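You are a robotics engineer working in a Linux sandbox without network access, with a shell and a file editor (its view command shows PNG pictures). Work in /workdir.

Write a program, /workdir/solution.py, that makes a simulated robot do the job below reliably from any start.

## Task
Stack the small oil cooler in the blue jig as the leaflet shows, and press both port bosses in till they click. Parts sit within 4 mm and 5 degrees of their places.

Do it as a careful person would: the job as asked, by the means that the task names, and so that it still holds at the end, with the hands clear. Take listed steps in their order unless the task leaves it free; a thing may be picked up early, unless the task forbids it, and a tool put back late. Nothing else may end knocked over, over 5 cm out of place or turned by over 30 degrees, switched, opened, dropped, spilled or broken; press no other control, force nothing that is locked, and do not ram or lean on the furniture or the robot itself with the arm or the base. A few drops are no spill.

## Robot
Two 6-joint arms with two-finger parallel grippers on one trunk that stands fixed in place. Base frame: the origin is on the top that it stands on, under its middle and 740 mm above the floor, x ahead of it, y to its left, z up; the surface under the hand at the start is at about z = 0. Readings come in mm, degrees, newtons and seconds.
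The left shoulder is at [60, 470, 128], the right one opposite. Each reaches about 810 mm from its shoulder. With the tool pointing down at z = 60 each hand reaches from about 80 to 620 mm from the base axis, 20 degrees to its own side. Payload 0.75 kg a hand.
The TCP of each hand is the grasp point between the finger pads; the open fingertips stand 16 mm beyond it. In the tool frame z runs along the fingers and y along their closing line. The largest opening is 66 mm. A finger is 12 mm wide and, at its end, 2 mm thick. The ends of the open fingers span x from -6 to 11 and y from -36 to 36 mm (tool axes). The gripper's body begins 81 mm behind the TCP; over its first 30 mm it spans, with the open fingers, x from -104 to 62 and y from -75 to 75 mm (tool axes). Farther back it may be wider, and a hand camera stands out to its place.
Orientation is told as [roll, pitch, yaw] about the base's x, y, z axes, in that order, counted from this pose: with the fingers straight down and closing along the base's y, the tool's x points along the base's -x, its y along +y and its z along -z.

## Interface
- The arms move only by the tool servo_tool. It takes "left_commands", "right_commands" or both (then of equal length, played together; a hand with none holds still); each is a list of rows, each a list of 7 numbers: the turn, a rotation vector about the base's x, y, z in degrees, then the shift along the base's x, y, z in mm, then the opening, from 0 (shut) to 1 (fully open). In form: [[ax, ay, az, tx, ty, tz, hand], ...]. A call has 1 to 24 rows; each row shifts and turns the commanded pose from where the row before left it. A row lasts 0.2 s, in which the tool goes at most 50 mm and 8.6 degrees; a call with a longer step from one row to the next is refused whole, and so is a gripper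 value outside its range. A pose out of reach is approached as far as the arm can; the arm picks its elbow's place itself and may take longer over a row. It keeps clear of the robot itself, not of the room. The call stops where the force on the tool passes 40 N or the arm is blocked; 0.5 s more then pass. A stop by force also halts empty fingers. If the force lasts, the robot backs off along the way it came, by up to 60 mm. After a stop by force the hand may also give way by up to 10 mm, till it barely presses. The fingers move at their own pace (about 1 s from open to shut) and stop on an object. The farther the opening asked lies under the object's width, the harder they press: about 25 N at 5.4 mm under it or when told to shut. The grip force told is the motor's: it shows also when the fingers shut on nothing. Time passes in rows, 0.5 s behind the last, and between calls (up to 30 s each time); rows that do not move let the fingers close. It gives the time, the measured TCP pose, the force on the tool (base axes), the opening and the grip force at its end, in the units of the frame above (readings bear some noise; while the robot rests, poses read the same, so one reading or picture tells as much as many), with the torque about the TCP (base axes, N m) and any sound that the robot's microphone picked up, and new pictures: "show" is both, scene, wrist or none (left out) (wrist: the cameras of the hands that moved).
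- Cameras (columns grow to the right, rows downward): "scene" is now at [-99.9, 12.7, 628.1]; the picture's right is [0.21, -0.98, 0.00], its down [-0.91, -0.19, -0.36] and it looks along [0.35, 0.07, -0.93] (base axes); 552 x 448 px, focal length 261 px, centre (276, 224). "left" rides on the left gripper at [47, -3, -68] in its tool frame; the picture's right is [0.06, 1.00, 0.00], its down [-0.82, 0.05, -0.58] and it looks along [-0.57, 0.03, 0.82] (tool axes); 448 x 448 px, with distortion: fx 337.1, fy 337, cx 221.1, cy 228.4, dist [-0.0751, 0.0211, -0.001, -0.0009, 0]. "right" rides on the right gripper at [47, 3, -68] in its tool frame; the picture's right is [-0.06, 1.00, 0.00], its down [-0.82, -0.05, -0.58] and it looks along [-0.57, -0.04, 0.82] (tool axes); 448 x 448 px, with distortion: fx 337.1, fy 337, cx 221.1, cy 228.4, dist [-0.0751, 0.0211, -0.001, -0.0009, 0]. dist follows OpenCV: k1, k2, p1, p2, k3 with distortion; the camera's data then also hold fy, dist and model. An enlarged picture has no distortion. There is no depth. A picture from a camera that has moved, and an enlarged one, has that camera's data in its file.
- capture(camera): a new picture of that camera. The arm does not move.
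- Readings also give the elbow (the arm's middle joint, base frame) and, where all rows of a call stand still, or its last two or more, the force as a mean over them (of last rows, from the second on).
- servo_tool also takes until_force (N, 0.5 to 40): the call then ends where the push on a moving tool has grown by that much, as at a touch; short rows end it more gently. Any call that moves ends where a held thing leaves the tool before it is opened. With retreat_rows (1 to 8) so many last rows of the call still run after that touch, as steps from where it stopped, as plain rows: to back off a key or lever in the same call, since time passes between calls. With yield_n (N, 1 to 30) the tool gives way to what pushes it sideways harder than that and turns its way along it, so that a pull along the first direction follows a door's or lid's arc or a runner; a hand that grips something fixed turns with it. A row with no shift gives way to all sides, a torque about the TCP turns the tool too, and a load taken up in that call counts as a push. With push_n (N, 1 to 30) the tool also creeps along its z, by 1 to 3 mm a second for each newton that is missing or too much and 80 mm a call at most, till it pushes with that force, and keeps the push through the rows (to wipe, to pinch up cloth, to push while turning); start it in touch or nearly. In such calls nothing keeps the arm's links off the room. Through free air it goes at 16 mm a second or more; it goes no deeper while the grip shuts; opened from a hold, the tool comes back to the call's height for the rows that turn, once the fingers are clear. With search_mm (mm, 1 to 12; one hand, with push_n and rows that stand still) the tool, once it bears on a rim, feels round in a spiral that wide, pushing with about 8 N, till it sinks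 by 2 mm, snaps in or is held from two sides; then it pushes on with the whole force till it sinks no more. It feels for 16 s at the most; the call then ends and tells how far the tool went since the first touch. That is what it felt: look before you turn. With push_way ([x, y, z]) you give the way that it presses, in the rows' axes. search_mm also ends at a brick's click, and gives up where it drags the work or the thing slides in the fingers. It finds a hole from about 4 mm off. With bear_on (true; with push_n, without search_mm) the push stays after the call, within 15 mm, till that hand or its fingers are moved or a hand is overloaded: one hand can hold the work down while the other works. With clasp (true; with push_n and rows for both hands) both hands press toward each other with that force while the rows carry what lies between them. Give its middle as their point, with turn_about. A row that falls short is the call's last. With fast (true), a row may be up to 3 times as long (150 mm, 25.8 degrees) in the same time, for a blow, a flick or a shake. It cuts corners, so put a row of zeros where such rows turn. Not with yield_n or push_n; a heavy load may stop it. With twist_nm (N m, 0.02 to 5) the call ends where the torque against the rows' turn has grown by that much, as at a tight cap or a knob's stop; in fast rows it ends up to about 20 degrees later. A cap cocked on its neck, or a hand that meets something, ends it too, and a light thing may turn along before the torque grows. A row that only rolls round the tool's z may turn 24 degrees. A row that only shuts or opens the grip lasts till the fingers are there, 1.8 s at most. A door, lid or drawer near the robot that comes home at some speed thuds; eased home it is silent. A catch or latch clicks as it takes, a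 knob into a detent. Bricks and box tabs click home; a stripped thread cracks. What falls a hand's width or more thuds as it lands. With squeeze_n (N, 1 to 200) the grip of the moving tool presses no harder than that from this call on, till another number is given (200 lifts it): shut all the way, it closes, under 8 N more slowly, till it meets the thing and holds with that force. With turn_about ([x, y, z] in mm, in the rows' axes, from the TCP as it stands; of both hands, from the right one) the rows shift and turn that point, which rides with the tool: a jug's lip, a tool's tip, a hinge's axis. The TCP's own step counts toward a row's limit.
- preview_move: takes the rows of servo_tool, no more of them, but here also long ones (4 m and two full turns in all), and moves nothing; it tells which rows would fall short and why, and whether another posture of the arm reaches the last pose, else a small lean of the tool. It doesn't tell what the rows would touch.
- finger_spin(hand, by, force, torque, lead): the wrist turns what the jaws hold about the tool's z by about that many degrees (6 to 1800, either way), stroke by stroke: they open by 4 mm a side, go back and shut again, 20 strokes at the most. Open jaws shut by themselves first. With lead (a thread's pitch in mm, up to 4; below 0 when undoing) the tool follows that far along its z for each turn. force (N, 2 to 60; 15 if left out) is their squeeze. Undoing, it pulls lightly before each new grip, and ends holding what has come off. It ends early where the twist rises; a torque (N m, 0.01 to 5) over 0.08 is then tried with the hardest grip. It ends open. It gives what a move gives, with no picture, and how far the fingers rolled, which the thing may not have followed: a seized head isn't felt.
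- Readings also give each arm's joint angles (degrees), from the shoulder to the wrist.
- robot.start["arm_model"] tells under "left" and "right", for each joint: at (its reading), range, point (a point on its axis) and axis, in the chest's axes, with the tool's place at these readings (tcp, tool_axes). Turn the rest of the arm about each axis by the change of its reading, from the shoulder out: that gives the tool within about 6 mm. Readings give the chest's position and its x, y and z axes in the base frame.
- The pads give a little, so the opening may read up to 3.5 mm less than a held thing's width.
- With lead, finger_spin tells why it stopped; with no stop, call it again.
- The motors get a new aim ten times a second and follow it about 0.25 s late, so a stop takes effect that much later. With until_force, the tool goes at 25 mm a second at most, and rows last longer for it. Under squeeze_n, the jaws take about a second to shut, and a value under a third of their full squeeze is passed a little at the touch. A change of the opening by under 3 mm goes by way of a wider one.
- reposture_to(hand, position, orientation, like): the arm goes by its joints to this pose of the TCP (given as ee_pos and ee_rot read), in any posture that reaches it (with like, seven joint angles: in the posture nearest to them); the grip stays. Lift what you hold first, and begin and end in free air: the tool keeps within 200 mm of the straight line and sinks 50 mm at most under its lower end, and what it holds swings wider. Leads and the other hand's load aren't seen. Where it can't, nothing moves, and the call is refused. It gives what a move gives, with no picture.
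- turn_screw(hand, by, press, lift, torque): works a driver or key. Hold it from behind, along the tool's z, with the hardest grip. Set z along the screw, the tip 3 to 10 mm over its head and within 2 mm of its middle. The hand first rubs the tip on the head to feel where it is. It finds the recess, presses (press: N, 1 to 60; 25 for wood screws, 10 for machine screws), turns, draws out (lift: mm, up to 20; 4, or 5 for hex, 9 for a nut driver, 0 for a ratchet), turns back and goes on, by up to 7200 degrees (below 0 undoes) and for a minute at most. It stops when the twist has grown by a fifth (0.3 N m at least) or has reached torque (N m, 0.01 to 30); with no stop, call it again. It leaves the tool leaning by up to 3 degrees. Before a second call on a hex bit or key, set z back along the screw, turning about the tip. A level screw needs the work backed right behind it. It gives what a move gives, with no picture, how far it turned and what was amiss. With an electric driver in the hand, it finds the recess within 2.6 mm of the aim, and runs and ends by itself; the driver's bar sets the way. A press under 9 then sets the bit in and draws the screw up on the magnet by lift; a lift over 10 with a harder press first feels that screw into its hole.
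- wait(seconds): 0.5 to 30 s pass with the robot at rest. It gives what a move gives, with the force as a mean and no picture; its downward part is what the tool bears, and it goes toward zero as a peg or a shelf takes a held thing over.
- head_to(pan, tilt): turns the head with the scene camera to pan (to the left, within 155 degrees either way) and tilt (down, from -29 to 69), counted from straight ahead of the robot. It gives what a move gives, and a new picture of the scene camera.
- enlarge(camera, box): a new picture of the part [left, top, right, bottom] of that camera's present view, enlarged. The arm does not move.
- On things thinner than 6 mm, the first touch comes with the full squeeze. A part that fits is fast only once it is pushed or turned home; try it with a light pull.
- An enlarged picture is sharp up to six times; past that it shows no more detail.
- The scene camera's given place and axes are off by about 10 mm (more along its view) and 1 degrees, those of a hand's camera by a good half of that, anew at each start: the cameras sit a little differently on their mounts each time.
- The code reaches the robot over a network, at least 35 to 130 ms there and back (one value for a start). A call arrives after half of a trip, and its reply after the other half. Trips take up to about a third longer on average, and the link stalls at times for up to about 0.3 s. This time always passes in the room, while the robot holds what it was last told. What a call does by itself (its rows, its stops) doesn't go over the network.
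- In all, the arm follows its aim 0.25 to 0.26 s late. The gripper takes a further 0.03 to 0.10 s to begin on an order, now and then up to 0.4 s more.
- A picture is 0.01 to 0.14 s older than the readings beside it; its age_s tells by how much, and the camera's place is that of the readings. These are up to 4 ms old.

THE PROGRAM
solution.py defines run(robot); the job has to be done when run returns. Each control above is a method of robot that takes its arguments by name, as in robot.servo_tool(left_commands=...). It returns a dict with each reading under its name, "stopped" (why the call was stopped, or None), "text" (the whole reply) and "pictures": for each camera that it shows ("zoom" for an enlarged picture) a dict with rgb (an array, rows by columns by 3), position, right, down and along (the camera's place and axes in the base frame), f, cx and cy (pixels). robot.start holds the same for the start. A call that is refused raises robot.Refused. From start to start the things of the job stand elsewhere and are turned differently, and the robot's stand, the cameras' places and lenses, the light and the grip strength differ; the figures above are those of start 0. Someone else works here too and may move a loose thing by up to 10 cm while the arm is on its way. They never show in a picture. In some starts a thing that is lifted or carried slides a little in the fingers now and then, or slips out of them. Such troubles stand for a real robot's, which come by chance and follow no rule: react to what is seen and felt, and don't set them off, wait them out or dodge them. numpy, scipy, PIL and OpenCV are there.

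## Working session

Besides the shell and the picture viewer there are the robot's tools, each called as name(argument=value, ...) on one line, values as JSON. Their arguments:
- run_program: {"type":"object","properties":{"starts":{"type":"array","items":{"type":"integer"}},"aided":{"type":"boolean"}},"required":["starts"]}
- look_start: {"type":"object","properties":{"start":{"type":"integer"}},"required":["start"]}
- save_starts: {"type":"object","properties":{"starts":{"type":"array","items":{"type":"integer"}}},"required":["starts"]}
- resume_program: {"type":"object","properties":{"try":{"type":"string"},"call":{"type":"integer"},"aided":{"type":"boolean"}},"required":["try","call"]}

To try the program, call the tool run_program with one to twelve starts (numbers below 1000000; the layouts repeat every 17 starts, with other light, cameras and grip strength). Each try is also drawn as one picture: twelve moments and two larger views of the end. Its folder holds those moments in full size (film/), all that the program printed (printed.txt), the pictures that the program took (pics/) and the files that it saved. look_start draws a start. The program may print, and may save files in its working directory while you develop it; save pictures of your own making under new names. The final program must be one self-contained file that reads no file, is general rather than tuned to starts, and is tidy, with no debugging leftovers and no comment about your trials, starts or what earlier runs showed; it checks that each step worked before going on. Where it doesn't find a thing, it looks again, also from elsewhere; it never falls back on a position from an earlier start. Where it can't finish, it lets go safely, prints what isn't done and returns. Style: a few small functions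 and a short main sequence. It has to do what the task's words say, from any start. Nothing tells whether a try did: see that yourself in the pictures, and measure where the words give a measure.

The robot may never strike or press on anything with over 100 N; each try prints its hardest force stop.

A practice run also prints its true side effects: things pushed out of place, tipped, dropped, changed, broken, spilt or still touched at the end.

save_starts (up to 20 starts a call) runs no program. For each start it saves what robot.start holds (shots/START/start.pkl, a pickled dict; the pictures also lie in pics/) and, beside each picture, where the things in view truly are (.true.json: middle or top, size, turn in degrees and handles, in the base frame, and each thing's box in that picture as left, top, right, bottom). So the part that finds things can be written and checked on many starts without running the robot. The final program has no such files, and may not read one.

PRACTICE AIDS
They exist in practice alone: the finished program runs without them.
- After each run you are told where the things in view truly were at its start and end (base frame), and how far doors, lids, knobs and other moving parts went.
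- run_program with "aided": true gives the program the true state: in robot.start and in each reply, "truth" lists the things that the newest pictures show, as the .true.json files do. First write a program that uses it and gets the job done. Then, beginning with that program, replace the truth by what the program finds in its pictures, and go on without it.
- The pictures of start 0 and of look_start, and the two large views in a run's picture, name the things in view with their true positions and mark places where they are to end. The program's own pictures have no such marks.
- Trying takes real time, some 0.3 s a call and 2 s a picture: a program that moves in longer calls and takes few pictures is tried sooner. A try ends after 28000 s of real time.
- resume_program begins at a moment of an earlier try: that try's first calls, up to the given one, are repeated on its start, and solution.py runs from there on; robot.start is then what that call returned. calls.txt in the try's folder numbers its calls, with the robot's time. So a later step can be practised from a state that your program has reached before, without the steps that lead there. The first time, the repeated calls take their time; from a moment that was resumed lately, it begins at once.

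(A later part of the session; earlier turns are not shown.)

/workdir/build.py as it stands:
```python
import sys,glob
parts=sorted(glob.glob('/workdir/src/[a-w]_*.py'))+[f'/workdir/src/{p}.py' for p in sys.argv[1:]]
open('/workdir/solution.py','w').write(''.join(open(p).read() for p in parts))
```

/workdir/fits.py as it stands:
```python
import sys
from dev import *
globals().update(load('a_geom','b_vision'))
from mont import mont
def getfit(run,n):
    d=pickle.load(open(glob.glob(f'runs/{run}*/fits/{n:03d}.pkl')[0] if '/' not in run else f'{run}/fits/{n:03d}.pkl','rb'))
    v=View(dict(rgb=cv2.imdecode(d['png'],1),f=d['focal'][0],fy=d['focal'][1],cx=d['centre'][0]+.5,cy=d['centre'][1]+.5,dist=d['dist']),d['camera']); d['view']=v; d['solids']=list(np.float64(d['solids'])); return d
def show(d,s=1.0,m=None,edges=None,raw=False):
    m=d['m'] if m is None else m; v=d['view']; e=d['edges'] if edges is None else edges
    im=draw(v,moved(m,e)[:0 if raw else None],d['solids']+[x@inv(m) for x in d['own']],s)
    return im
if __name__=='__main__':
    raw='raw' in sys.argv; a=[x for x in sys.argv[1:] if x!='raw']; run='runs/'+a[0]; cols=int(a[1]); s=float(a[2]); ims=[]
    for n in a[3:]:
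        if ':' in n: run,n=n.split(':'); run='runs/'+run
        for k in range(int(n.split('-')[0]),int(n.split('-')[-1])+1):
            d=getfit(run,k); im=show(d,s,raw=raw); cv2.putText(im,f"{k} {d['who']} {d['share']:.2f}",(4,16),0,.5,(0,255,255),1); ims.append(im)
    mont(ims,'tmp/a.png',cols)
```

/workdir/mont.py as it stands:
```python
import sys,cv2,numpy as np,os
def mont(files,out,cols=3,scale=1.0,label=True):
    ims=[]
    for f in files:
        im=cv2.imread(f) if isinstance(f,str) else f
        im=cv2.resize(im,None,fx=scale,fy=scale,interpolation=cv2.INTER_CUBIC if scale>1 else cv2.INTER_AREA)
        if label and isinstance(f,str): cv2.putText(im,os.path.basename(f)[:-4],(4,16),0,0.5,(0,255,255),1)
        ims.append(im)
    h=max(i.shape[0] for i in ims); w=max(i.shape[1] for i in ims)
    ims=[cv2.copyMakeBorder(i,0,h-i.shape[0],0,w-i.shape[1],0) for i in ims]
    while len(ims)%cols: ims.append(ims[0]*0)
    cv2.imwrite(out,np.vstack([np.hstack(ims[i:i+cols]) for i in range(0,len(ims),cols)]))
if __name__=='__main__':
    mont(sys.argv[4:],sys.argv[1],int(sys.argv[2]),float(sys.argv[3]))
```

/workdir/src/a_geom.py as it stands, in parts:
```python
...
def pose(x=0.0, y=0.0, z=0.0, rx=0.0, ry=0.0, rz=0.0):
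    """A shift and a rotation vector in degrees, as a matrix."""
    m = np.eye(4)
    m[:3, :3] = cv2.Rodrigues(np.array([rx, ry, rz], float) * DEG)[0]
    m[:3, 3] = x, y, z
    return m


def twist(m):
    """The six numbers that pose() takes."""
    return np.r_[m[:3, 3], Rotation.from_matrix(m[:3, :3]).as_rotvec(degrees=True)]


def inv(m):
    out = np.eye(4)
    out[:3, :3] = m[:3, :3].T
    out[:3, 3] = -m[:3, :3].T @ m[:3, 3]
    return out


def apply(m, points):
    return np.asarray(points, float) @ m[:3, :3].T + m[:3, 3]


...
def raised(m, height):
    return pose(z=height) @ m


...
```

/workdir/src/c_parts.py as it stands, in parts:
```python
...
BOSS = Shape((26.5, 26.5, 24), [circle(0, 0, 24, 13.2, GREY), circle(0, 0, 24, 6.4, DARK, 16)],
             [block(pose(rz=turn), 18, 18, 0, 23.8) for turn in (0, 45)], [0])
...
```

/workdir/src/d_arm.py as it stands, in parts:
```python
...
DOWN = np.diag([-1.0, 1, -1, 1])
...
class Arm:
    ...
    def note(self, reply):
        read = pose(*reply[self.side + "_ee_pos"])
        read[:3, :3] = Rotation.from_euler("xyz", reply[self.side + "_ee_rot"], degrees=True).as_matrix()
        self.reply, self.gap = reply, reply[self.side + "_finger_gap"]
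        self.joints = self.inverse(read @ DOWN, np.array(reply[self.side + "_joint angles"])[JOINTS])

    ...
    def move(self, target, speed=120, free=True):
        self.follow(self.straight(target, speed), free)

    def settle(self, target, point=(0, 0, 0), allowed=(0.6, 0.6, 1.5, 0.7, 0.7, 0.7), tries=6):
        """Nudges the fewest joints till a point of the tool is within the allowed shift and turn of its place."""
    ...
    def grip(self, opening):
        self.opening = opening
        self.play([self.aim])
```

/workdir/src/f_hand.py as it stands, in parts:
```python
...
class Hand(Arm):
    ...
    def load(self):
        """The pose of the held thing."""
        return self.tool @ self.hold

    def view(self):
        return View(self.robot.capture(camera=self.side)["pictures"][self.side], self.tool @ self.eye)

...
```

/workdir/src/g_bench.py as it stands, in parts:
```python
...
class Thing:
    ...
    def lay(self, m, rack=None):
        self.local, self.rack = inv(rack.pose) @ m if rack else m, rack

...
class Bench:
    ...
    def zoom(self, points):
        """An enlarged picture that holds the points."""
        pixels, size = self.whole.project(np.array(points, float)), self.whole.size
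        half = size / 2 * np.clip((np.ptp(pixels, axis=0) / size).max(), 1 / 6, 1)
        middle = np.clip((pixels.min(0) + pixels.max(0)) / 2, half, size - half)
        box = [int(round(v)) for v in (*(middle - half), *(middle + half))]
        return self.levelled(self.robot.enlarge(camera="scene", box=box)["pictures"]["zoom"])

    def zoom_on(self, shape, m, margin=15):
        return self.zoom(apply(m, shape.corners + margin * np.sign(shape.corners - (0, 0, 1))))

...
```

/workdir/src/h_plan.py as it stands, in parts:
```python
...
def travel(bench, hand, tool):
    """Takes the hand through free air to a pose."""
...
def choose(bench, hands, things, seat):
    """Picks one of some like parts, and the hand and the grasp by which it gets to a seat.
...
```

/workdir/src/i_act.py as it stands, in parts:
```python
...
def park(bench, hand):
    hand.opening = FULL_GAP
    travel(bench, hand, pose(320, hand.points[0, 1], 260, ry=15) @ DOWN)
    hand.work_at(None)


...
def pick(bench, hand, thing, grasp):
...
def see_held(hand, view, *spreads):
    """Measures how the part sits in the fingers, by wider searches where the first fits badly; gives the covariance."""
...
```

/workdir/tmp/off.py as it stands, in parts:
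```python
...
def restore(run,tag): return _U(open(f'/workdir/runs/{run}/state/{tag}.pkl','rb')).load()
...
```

```bash
cd /workdir; cut -c1-200 runs/018_start8/log.txt | head -60; python3 fits.py 018_start8 3 1 3-8
```

```text
0 checkpoint 9
1 == fin strip 7 right 20.0 [ 0.  0. 75.] 0 152.0
8   fit001 go_and_see 0.71 [-11.2 -29.    3.7  -2.9   1.3   5.5] 
12   fit002 go_and_see 0.84 [-1.1 -0.  -1.2 -0.1  0.8  0.3] 
16   fit003 fit_group 0.85 [-0.3  1.  -0.3  0.4 -0.9  0. ] [0.6 0.4 0.9 0.6 0.7 0.8]
19 gripped t 435.1 gap 34.9 F [-1.2, -1.8, -0.4] fix [ 3.3 -3.7 -0.2] [-2.6  0.7  6. ] 
20 lifted t 438.1 gap 34.9 F [-0.1, -1.7, -2.7] fix [ 3.3 -3.7 -0.2] [-2.6  0.7  6. ] 
21   fit004 see_held 0.65 [ 0.2 -0.8 -2.9 -0.1 -1.5  0.5] [0.8 0.3 0.7 0.4 0.5 0.9]
24   fit005 see_held 0.66 [-0.1  0.1 -0.  -0.2 -0.3 -0.1] [0.6 0.2 0.5 0.3 0.4 0.5]
24   fit006 see_held 0.76 [-2.5 -0.3  2.8 -0.7 -5.7 -0.2] [0.9 0.4 0.9 0.5 0.6 1.4]
27   fit007 see_held 0.72 [ 0.  -0.  -0.  -0.1 -0.1 -0. ] [0.6 0.3 0.6 0.4 0.4 0.5]
27   fit008 fit_group 0.66 [-0.1  1.1 -0.5  0.2  0.   0.2] [0.6 0.4 1.7 0.4 0.5 0.7]
28   fit009 measure 0.33 [-0.8 -0.1  1.2  0.  -0.1  0.1] [0.5 0.7 1.4 0.6 0.6 0.9]
28 first t 446.0 gap 34.9 F [-0.9, -1.6, -1.4] err [-0.7  1.  -5.3 -0.   0.2 -0. ] fix [ 5.3 -3.7 -0.6] [-2.2  0.7  5.4] 
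30   fit010 see_held 0.72 [ 0.1  0.  -0.1 -0.1  0.  -0. ] [0.6 0.3 0.6 0.4 0.4 0.5]
30   fit011 fit_group 0.62 [-0.3 -0.4  0.6  0.1 -0.2  0. ] [0.4 0.3 0.9 0.3 0.3 0.4]
31   fit012 measure 0.29 [-0.2  0.2  0.1  0.1 -0.4  0. ] [0.5 0.6 1.  0.5 0.6 0.6]
31 hover t 448.2 gap 34.9 F [1.4, 5.5, 3.0] err [ 0.4  0.5 -0.6 -0.3  0.2  0.1] fix [ 4.6 -2.3 -1. ] [-2.3  0.9  5.4] 
32 lowered 86 t 450.6 gap 34.9 F [0.7, 2.8, 8.5] err [ 1.6  0.5 97.  -0.1 -1.5  0.2] fix [ 4.6 -2.3 -1. ] [-2.3  0.9  5.4] 
33 lowered 80 t 452.6 gap 34.9 F [2.0, 6.3, 18.2] err [ 3.2  0.7 96.7 -0.3 -2.3  0.1] fix [ 4.6 -2.3 -1. ] [-2.3  0.9  5.4] 
35   fit013 see_held 0.72 [ 0.2  0.  -0.2 -0.1  0.1  0.1] [0.6 0.3 0.6 0.4 0.4 0.5]
35   fit014 see_held 0.72 [ 0.4  0.  -0.2 -0.1 -1.1 -0. ] [0.9 0.3 1.  0.5 0.6 1.4]
35   fit015 see_held 0.72 [ 0.6  0.  -0.4 -0.2 -1.  -0. ] [1.1 0.4 1.1 0.6 0.6 1.3]
35   fit016 fit_group 0.7 [-0.4  0.3 -0.7 -0.  -0.  -0. ] [0.6 0.4 1.8 0.4 0.5 0.7]
36   fit017 measure 0.36 [-0.4  0.1  0.5  0.1 -0.9  0.3] [0.5 0.7 1.4 0.6 0.6 0.9]
36 first t 454.3 gap 34.9 F [0.4, 1.0, 0.4] err [-1.7  0.2  0.8  0.1 -0.5  0.4] fix [ 5.5 -6.8 -0.5] [-2.   0.1  5.2] 
38   fit018 see_held 0.74 [-0.1 -0.   0.1 -0.1 -0.1 -0.2] [0.6 0.3 0.6 0.4 0.4 0.5]
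38   fit019 fit_group 0.72 [-0.4 -0.   0.3  0.3 -0.8  0.1] [0.3 0.3 0.9 0.3 0.3 0.4]
39   fit020 measure 0.35 [-0.3 -0.1  0.3  0.  -0.1  0. ] [0.5 0.6 1.  0.5 0.5 0.6]
39 hover t 456.9 gap 34.9 F [-2.4, -7.8, -3.8] err [-0.3 -0.3  0.1 -0.4  0.7 -0.4] fix [ 4.5 -3.  -0.1] [-2.3  0.8  5.2] 
40 lowered 86 t 459.2 gap 34.9 F [-0.6, -1.3, 5.9] err [ 2.9 -0.7 98.1 -0.4 -1.9 -0.1] fix [ 4.5 -3.  -0.1] [-2.3  0.8  5.2] 
41 lowered 80 t 461.2 gap 34.9 F [-0.7, 0.4, 12.2] err [ 4.6 -0.4 97.7 -0.6 -2.6  0.3] fix [ 4.5 -3.  -0.1] [-2.3  0.8  5.2] 
43   fit021 see_held 0.71 [ 0.4  0.  -0.1  0.1 -0.5  0.1] [0.6 0.3 0.6 0.4 0.4 0.5]
43   fit022 see_held 0.73 [ 1.7  0.2 -1.2 -1.1 -2.4 -0.9] [0.9 0.4 1.  0.6 0.6 1.3]
43   fit023 see_held 0.72 [-0.2  0.   0.2  0.7  1.6  0.8] [1.1 0.3 1.1 0.6 0.6 1.3]
43   fit024 fit_group 0.72 [-0.2 -0.1  0.8 -0.  -0.2  0.1] [0.6 0.5 1.8 0.4 0.4 0.8]
44   fit025 measure 0.29 [-1.5 -0.   2.2  0.1 -0.8  0.8] [0.5 0.7 1.4 0.6 0.6 0.9]
44 first t 463.0 gap 34.9 F [0.6, 0.0, 0.9] err [ 1.9 -1.1 -1.4  0.1 -0.3 -0.1] fix [ 4.4 -1.8 -0.7] [-2.4  1.   5.3] 
48   fit026 see_held 0.7 [-0.  -0.  -0.   0.1 -0.   0. ] [0.6 0.3 0.6 0.4 0.4 0.5]
48   fit027 fit_group 0.67 [ 0.2 -0.1  0.4  0.1  0.1 -0. ] [0.3 0.3 0.9 0.3 0.3 0.4]
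49   fit028 measure 0.29 [-0.1 -0.2  0.5  0.1 -0.4  0. ] [0.5 0.7 1.  0.5 0.6 0.6]
49 hover t 468.2 gap 34.9 F [1.5, 9.2, 6.8] err [ 0.3  0.8 -1.2 -0.1 -0.2  0.3] fix [ 4.1 -2.6 -1.2] [-2.4  0.8  5.3] 
50 lowered 86 t 470.6 gap 34.9 F [2.0, 7.2, 10.3] err [ 1.3  0.2 96.5 -0.3 -1.4 -0. ] fix [ 4.1 -2.6 -1.2] [-2.4  0.8  5.3] 
51 lowered 80 t 472.6 gap 34.9 F [0.3, 1.6, 13.0] err [ 3.3 -0.3 94.6 -0.4 -2.1  0. ] fix [ 4.1 -2.6 -1.2] [-2.4  0.8  5.3] 
53   fit029 see_held 0.75 [ 0.7  0.1  1.  -0.3  0.4 -0.2] [0.6 0.3 0.6 0.4 0.4 0.5]
53   fit030 see_held 0.76 [ 0.6  1.   1.1 -1.5  0.4 -1.4] [0.9 0.3 0.9 0.5 0.6 1.4]
53   fit031 see_held 0.75 [ 0.1  0.1  1.5 -0.   1.6 -0. ] [1.1 0.3 1.1 0.5 0.6 1.3]
53   fit032 fit_group 0.73 [-0.9  0.1 -0.5 -0.1  0.   0.1] [0.6 0.5 1.6 0.4 0.5 0.7]
54   fit033 measure 0.36 [-2.4  0.3  2.   0.1 -0.2  0.3] [0.5 0.7 1.3 0.6 0.6 0.8]
54 first t 474.5 gap 34.9 F [0.1, -0.2, 1.5] err [-1.6  0.3  7.3 -0.3  0.1 -0.3] fix [ 4.6 -5.4  1. ] [-2.2  0.6  5.1] 
56   fit034 see_held 0.74 [ 0.   0.   0.   0.   0.  -0.1] [0.6 0.3 0.6 0.4 0.4 0.5]
56   fit035 fit_group 0.64 [-1.2 -0.4  0.3  0.2 -0.4  0.1] [0.4 0.3 0.9 0.3 0.3 0.4]
57   fit036 measure 0.26 [-0.6 -0.2  0.6  0.  -0.2  0.1] [0.5 0.6 1.  0.5 0.6 0.6]
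57 hover t 477.2 gap 34.9 F [0.4, 3.2, 3.6] err [ 1.6 -0.3  0.5 -0.3  0.1 -0.3] fix [ 3.1 -1.9  1.1] [-2.5  1.   5.1] 
64   fit037 see_held 0.75 [ 0.   0.  -0.  -0.1  0.  -0.1] [0.6 0.3 0.6 0.4 0.4 0.5]
64   fit038 fit_group 0.65 [-0.5  1.   2.8 -0.2  0.3  0.2] [0.3 0.3 0.9 0.3 0.3 0.4]
65   fit039 measure 0.37 [-0.6 -0.3  0.9  0.1 -0.4  0.2] [0.4 0.6 1.  0.5 0.5 0.6]
65 hover t 484.9 gap 34.9 F [1.6, 5.5, 2.4] err [ 0.7  0.3 -1.2  0.5 -0.5  0.1] fix [ 5.6 -5.2 -1.3] [-2.1  0.4  5.2] 
66 lowered 86 t 487.4 gap 34.9 F [-1.4, -3.4, 1.1] err [-0.4 -1.  96.4 -0.3 -1.  -0.3] fix [ 5.6 -5.2 -1.3] [-2.1  0.4  5.2] 
67 lowered 80 t 489.4 gap 34.9 F [0.2, 2.7, 14.0] err [ 4.  -0.1 93.7 -0.3 -1.9  0.3] fix [ 5.6 -5.2 -1.3] [-2.1  0.4  5.2] 
```

View /workdir/tmp/a.png

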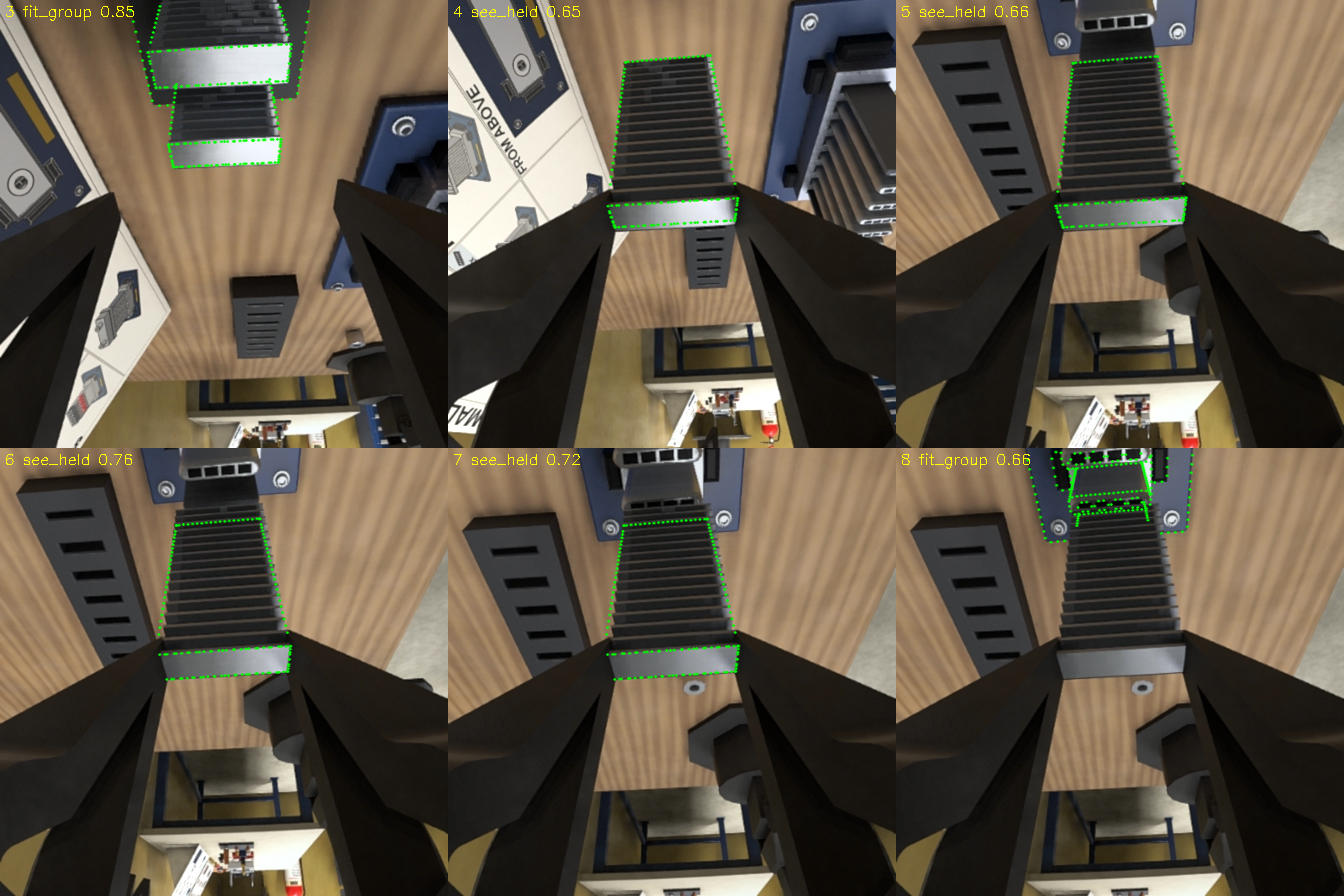

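```bash
cd /workdir; python3 fits.py 018_start8 2 1.3 9 12 20 39 raw
```

```text
(no output)
```

View /workdir/tmp/a.png

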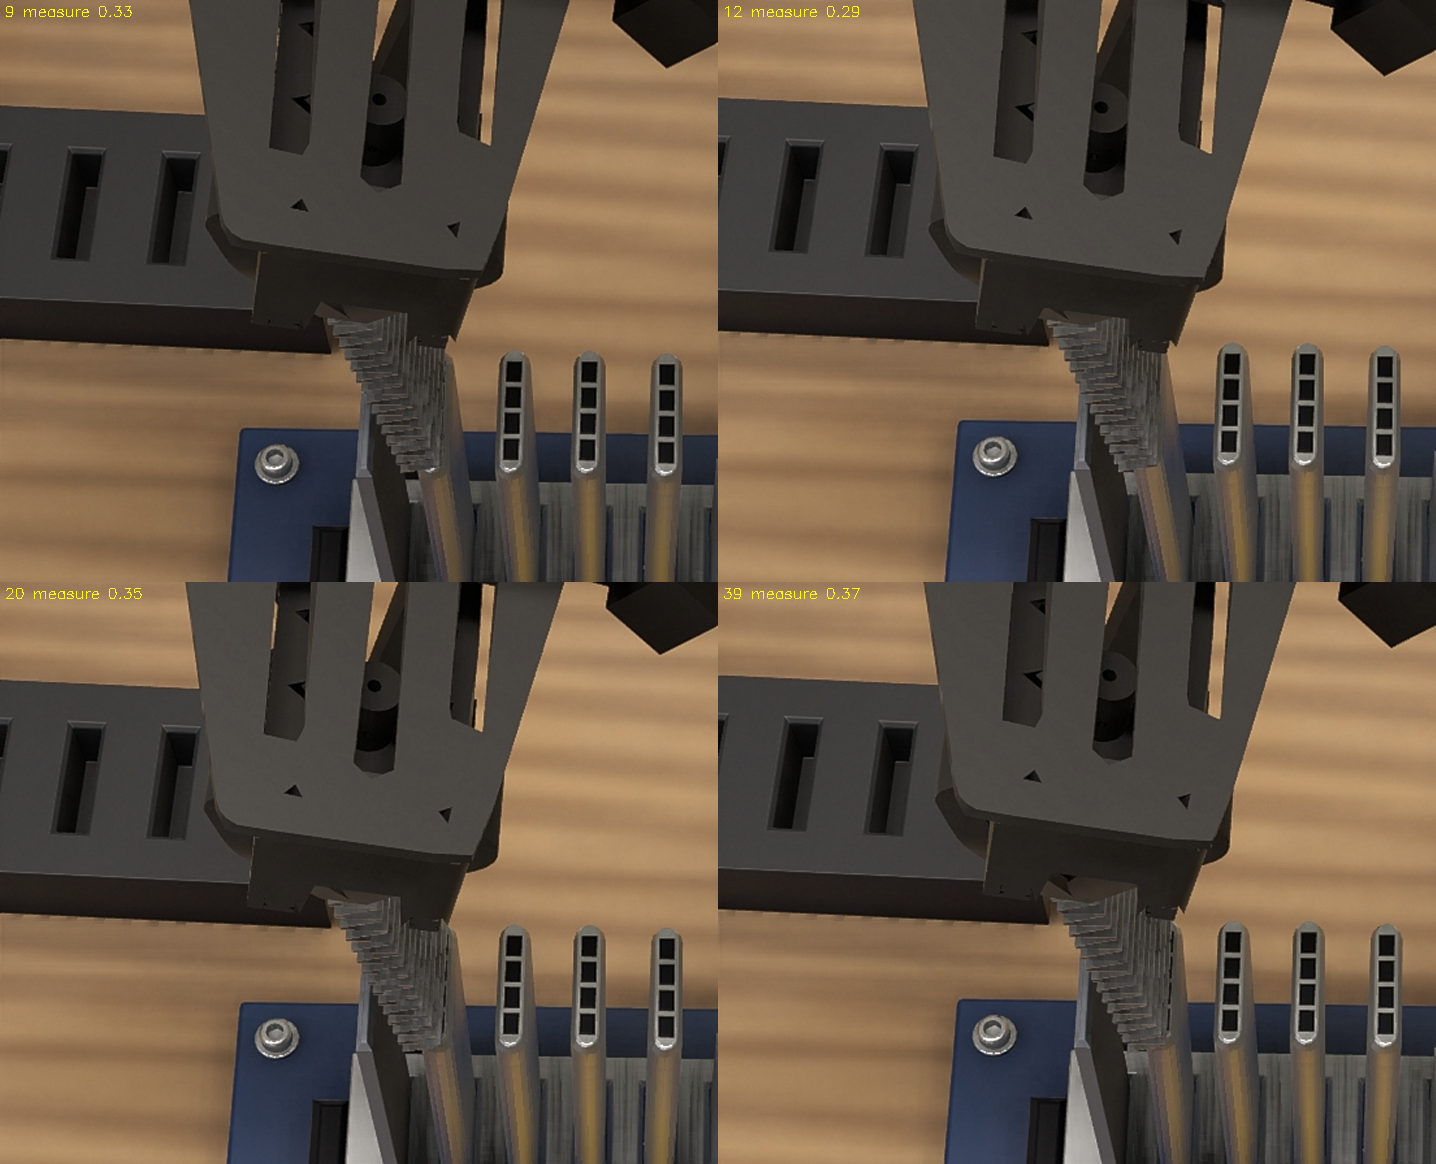

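```bash
cd /workdir; cat > src/x_exp.py <<'E'

def run(robot):
    bench, hands = restore('017_start8', 0)
    os.makedirs('keep',exist_ok=True)
    for h,thing in ((1,bench.fins[3]),(1,bench.header),(1,bench.cover),(0,bench.plates[0]),(0,bench.bosses[0]),(0,bench.tubes[2])):
      try:
        hand=hands[h]; s=np.sign(hand.points[0,1])
        if thing.shape is BOSS: thing=max(bench.bosses,key=lambda b:b.pose[1,3])
        _,_,grasp,turn,height=choose(bench,[hand],[thing],pose(190,s*70,150,rz=90))
        home=thing.pose; rack=thing.rack
        pick(bench,hand,thing,grasp); back=hand.tool
        see_held(hand,hand.view(),(2, 1, 2, 1, 2.5, 1))
        note(thing.name,hand.gap,twist(hand.hold))
        travel(bench,hand,pose(170,s*120,300,rz=-s*90)@DOWN); q0=hand.joints
        for k,(pitch,roll) in enumerate(((90,0),(90,90),(135,90),(135,0),(170,0))):
            tool=pose(130,s*(40 if thing.shape.size[2]<50 else 70),390,rz=-s*90)@pose(ry=-pitch)@pose(rz=roll*s)@DOWN
            hand.move(tool,150)
            v=bench.zoom_on(thing.shape,hand.load,8)
            pickle.dump(dict(rgb=v.rgb,camera=v.camera,focal=v.focal,centre=v.centre,load=hand.load,gap=hand.gap,tool=hand.tool),open(f"keep/{thing.name.split()[0]}{k}.pkl",'wb'))
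            if thing.shape.size[0]>100:
                v=bench.zoom(apply(hand.load,[(55,0,0)]))
                pickle.dump(dict(rgb=v.rgb,camera=v.camera,focal=v.focal,centre=v.centre,load=hand.load,gap=hand.gap,tool=hand.tool),open(f"keep/{thing.name.split()[0]}{k}b.pkl",'wb'))
        hand.move(pose(170,s*120,300,rz=-s*90)@DOWN,150)
        travel(bench,hand,back); hand.move(raised(home,26)@inv(hand.hold)); hand.settle(raised(home,24)@inv(hand.hold),hand.hold[:3,3])
        hand.move(home@inv(hand.hold),40,free=False); hand.grip(66); hand.thing=None; thing.lay(home,rack)
        hand.move(raised(hand.tool,80)); park(bench,hand)
      except Trouble as e: print(thing.name,e); note(traceback.format_exc()); hand.grip(66); hand.thing=None
E
python3 build.py x_exp x_dbg; grep "checkpoint 0" runs/017_start8/log.txt
```

```text
10 checkpoint 0
```

resume_program(try="017_start8", call=10)

```text
start 8: the program ran to its end; ended at 474 s after 256 calls; force stops 0; side effects: none; picture: runs/019_start8/film.png
truly, at the start (base frame, mm): lower tank middle [82.0, 213.0, 15.0], turned -21.0 degrees; flat tube middle [304.0, 291.0, 64.0], turned -92.0 degrees; flat tube middle [303.0, 261.0, 64.0], turned -92.0 degrees; flat tube middle [302.0, 231.0, 64.0], turned -92.0 degrees; flat tube middle [301.0, 202.0, 64.0], turned -92.0 degrees; flat tube middle [299.0, 172.0, 64.0], turned -92.0 degrees; flat tube middle [298.0, 142.0, 64.0], turned -92.0 degrees; side plate middle [305.0, 319.0, 64.0], turned -92.0 degrees; side plate middle [297.0, 110.0, 64.0], turned -92.0 degrees; fin strip middle [317.0, -162.0, 46.0], turned -93.0 degrees; fin strip middle [316.0, -192.0, 46.0], turned -93.0 degrees; fin strip middle [314.0, -222.0, 46.0],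 turned -93.0 degrees; fin strip middle [313.0, -252.0, 46.0], turned -93.0 degrees; fin strip middle [311.0, -282.0, 46.0], turned -93.0 degrees; fin strip middle [310.0, -312.0, 46.0], turned -93.0 degrees; fin strip middle [308.0, -342.0, 46.0], turned -93.0 degrees
truly, at the end (base frame, mm): lower tank middle [82.0, 213.0, 15.0], turned -21.0 degrees; flat tube middle [304.0, 291.0, 64.0], turned -92.0 degrees; flat tube middle [303.0, 261.0, 64.0], turned -92.0 degrees; flat tube middle [302.0, 231.0, 64.0], turned -92.0 degrees; flat tube middle [301.0, 202.0, 64.0], turned -92.0 degrees; flat tube middle [299.0, 172.0, 64.0], turned -92.0 degrees; flat tube middle [298.0, 142.0, 64.0], turned -92.0 degrees; side plate middle [305.0, 319.0, 64.0], turned -92.0 degrees; side plate middle [283.0, 43.0, 16.0], turned 88.0 degrees; fin strip middle [317.0, -162.0, 46.0], turned -93.0 degrees; fin strip middle [316.0, -192.0, 46.0], turned -93.0 degrees; fin strip middle [314.0, -222.0, 46.0], turned -93.0 degrees; fin strip middle [324.0, -264.0, 66.0], turned -101.0 degrees; fin strip middle [312.0, -281.0, 46.0], turned -93.0 degrees; fin strip middle [310.0, -311.0, 46.0], turned -93.0 degrees; fin strip middle [308.0, -341.0, 46.0], turned -93.0 degrees
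```

```bash
cd /workdir; ls runs/019_start8/keep; cat > tmp/k.py <<'E'
import sys; sys.path.insert(0,'/workdir')
import pickle,cv2,glob
from mont import mont
ims=[]
for n in sys.argv[3:]:
    d=pickle.load(open(f'runs/019_start8/keep/{n}.pkl','rb')); im=d['rgb'][:,:,::-1].copy(); cv2.putText(im,n,(4,16),0,.5,(0,255,255),1); ims.append(im)
mont(ims,'tmp/a.png',int(sys.argv[1]),float(sys.argv[2]))
E
python3 tmp/k.py 2 1.4 fin0 fin1 fin2 fin3
```

```text
boss0.pkl
boss1.pkl
boss2.pkl
boss3.pkl
boss4.pkl
fin0.pkl
fin1.pkl
fin2.pkl
fin3.pkl
fin4.pkl
header0.pkl
header0b.pkl
header1.pkl
header1b.pkl
header2.pkl
header2b.pkl
header3.pkl
header3b.pkl
header4.pkl
header4b.pkl
side0.pkl
side1.pkl
side2.pkl
side3.pkl
side4.pkl
tube0.pkl
tube1.pkl
tube2.pkl
tube3.pkl
tube4.pkl
upper0.pkl
upper0b.pkl
upper1.pkl
upper1b.pkl
upper2.pkl
upper2b.pkl
upper3.pkl
upper3b.pkl
upper4.pkl
upper4b.pkl
```

View /workdir/tmp/a.png

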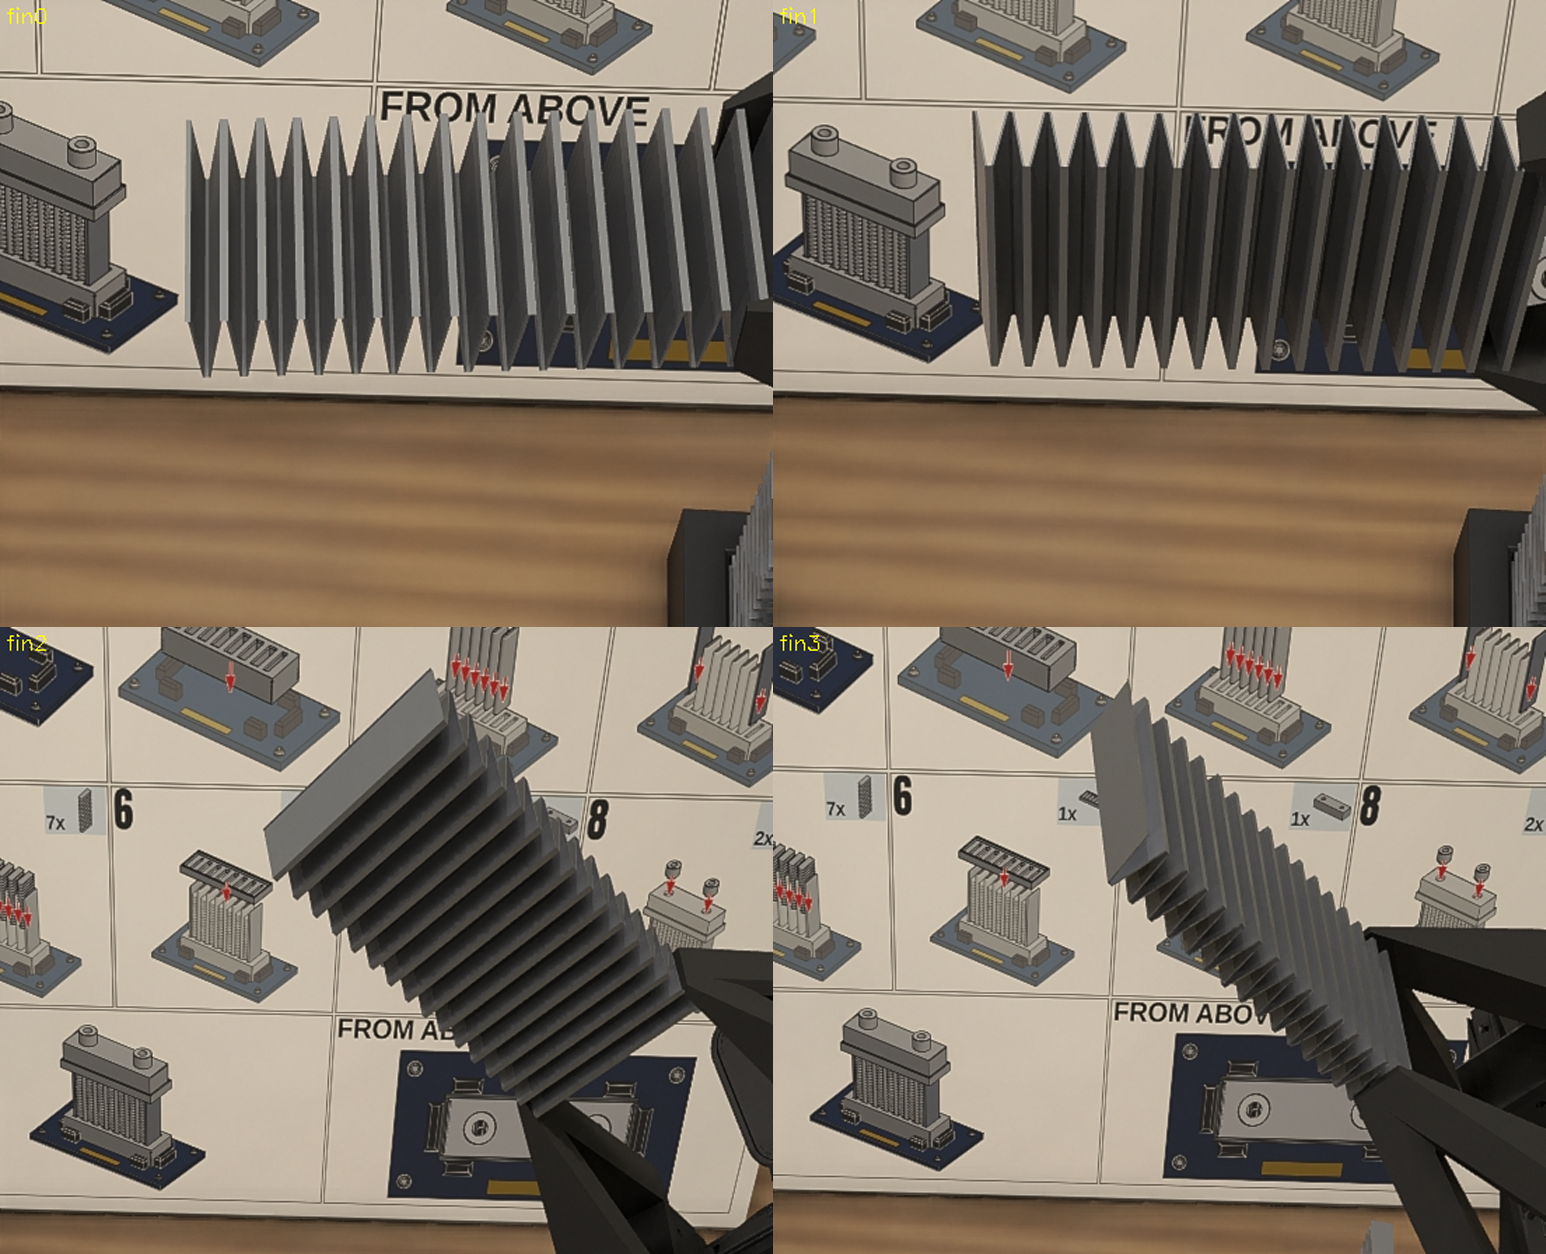

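```bash
cd /workdir; python3 tmp/k.py 3 1.0 header2b header3b header4b upper2b upper3b upper4b boss0 boss2 boss4
```

```text
(no output)
```

View /workdir/tmp/a.png

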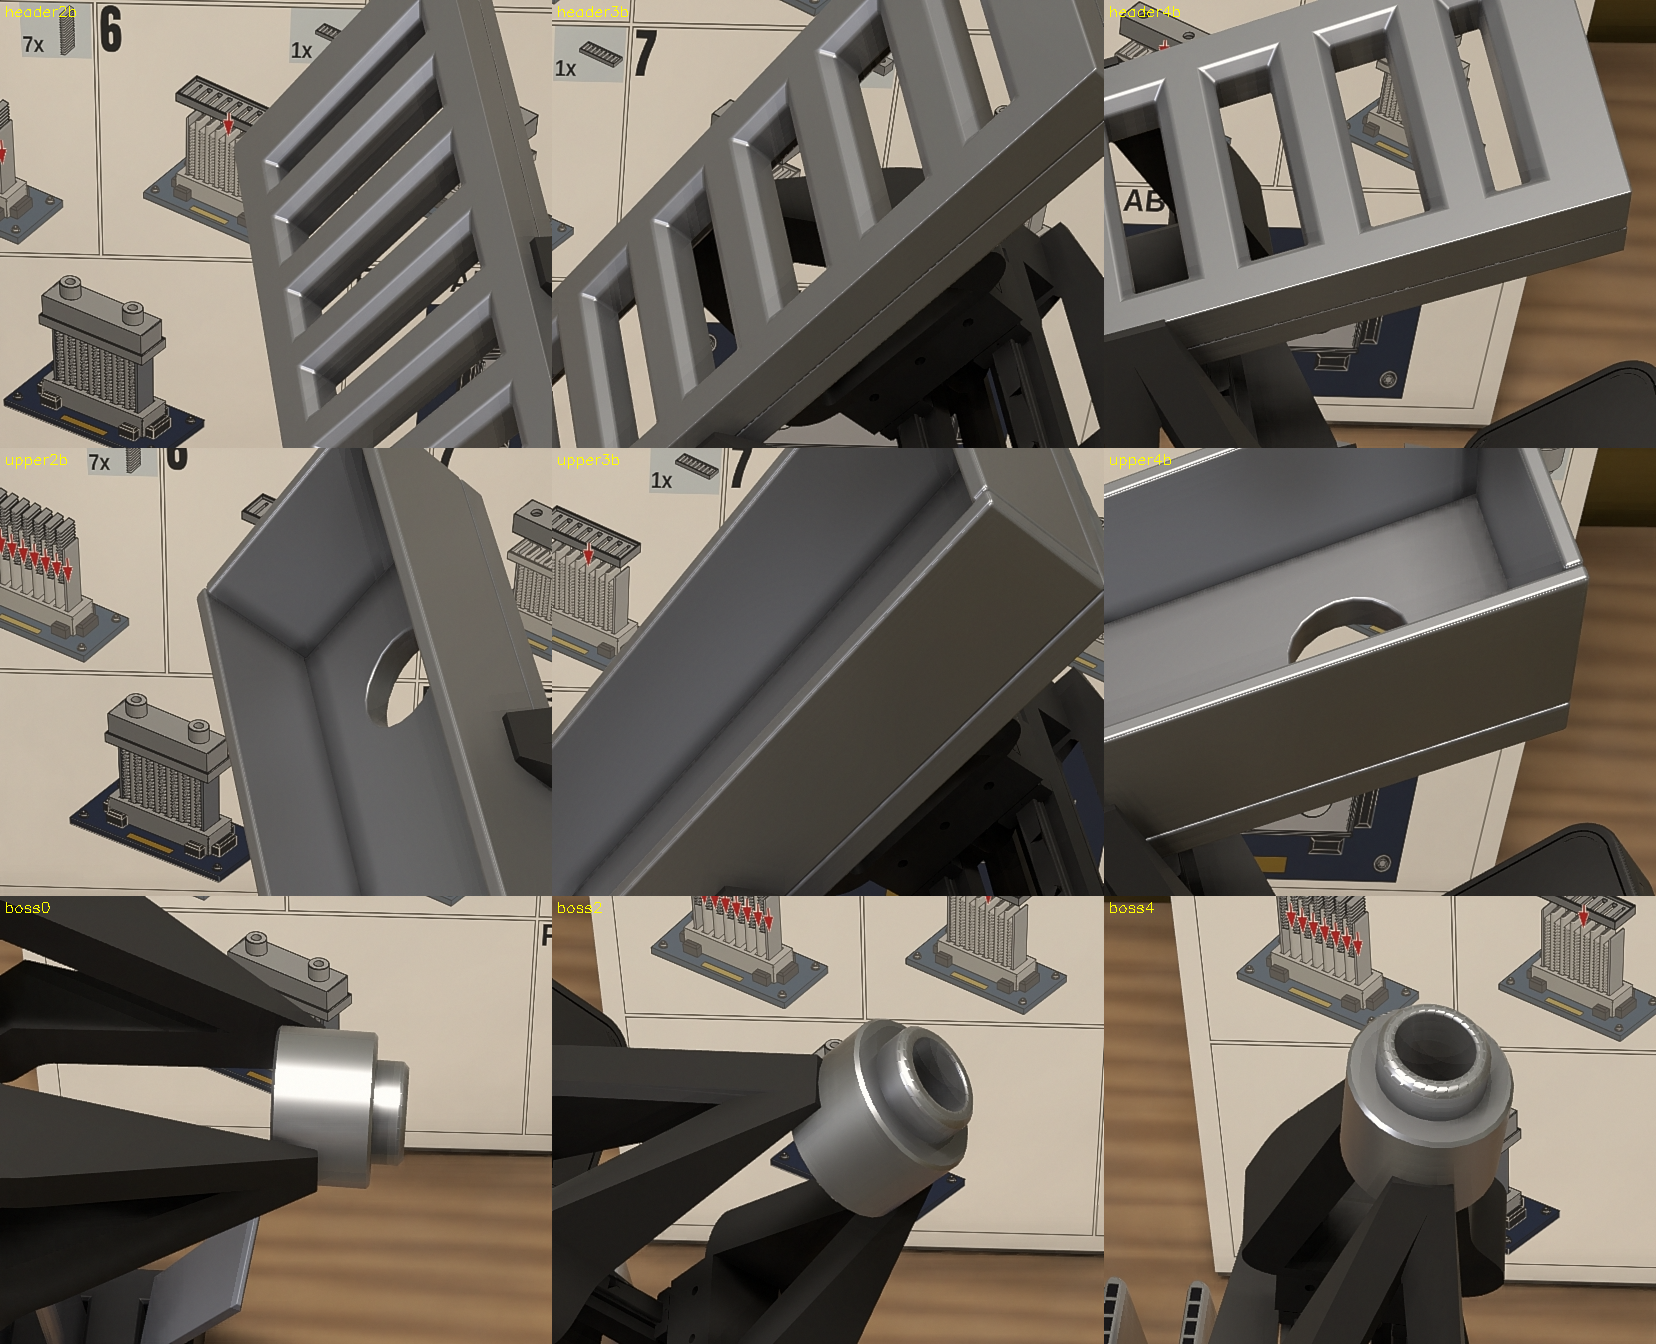

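```bash
cd /workdir; python3 tmp/k.py 3 1.0 side0 side1 side2 tube0 tube1 tube2; python3 - <<'E'
import json,glob
seen={}
for f in glob.glob('/workdir/shots/*/pics/*.true.json'):
    d=json.load(open(f))
    for t in (d if isinstance(d,list) else d.get('things',d)):
        seen.setdefault(t['name'],t)
for k,t in seen.items(): print(t)
E
grep -E "gripped|^[0-9]+ (fin|head|upper|side|boss|tube)" runs/019_start8/log.txt | cut -c1-150
```

```text
{'name': 'lower tank', 'centre': [56.0, 172.0, 15.0], 'size': [160.0, 54.0, 30.0], 'yaw': -119.0, 'tilt': 0, 'foot_top_z': [0.0, 30.0], 'box': [183, 235, 249, 288]}
{'name': 'flat tube', 'centre': [260.0, 310.0, 64.0], 'size': [8.0, 36.0, 116.0], 'yaw': -81.0, 'tilt': 0, 'foot_top_z': [6.0, 122.0], 'box': [162, 160, 179, 192]}
{'name': 'side plate', 'centre': [256.0, 337.0, 64.0], 'size': [4.0, 36.0, 116.0], 'yaw': -81.0, 'tilt': 2, 'foot_top_z': [6.0, 122.0], 'box': [152, 161, 168, 193]}
{'name': 'fin strip', 'centre': [248.0, -191.0, 46.0], 'size': [10.0, 36.0, 80.0], 'yaw': -88.0, 'tilt': 0, 'foot_top_z': [6.0, 86.0], 'box': [354, 180, 367, 204]}
13 gripped t 32.8 gap 34.5 F [-0.7, 0.2, 0.9] fix [-7.4 15.2 -0.4] [-2.1  0.6  0.1] 
15 fin strip 4 34.5 [  3.    0.9  86.6   2.3 178.4  -1.8]
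55 gripped t 108.6 gap 53.6 F [-0.5, 1.0, 0.2] fix [-15.9  13.3  -0.5] [-3.1  0.7  0.4] 
57 header plate 53.6 [   2.9   -0.2   19.9   -0.1 -179.2   -0.8]
105 gripped t 191.1 gap 46.3 F [0.3, 1.8, -0.4] fix [-15.    5.3  -3.5] [-2.5  1.2  0.7] 
107 upper tank 46.3 [  4.2   0.2  28.8  -0.3 179.7  -0.9]
153 gripped t 271.8 gap 34.7 F [0.3, -1.4, -0.5] fix [ 2.8 -4.3 -8.3] [-0.4  0.8  0. ] 
155 side plate 1 34.7 [   5.    -0.6   89.8    1.1 -177.    -0.7]
196 gripped t 349.0 gap 25.2 F [-1.4, -0.9, 0.8] fix [ 4.4  1.8 -2.6] [ 0.8  0.1 -0.2] 
198 boss 1 25.2 [  3.7   0.1  30.3  -0.  179.5  -0.5]
231 gripped t 419.6 gap 34.7 F [-0.8, 0.2, 1.3] fix [ 2.7 -7.1 -1.4] [-0.7  1.1  0.1] 
233 tube 3 34.7 [   1.3   -0.3   87.8   -0.1 -179.4   -0.6]
```

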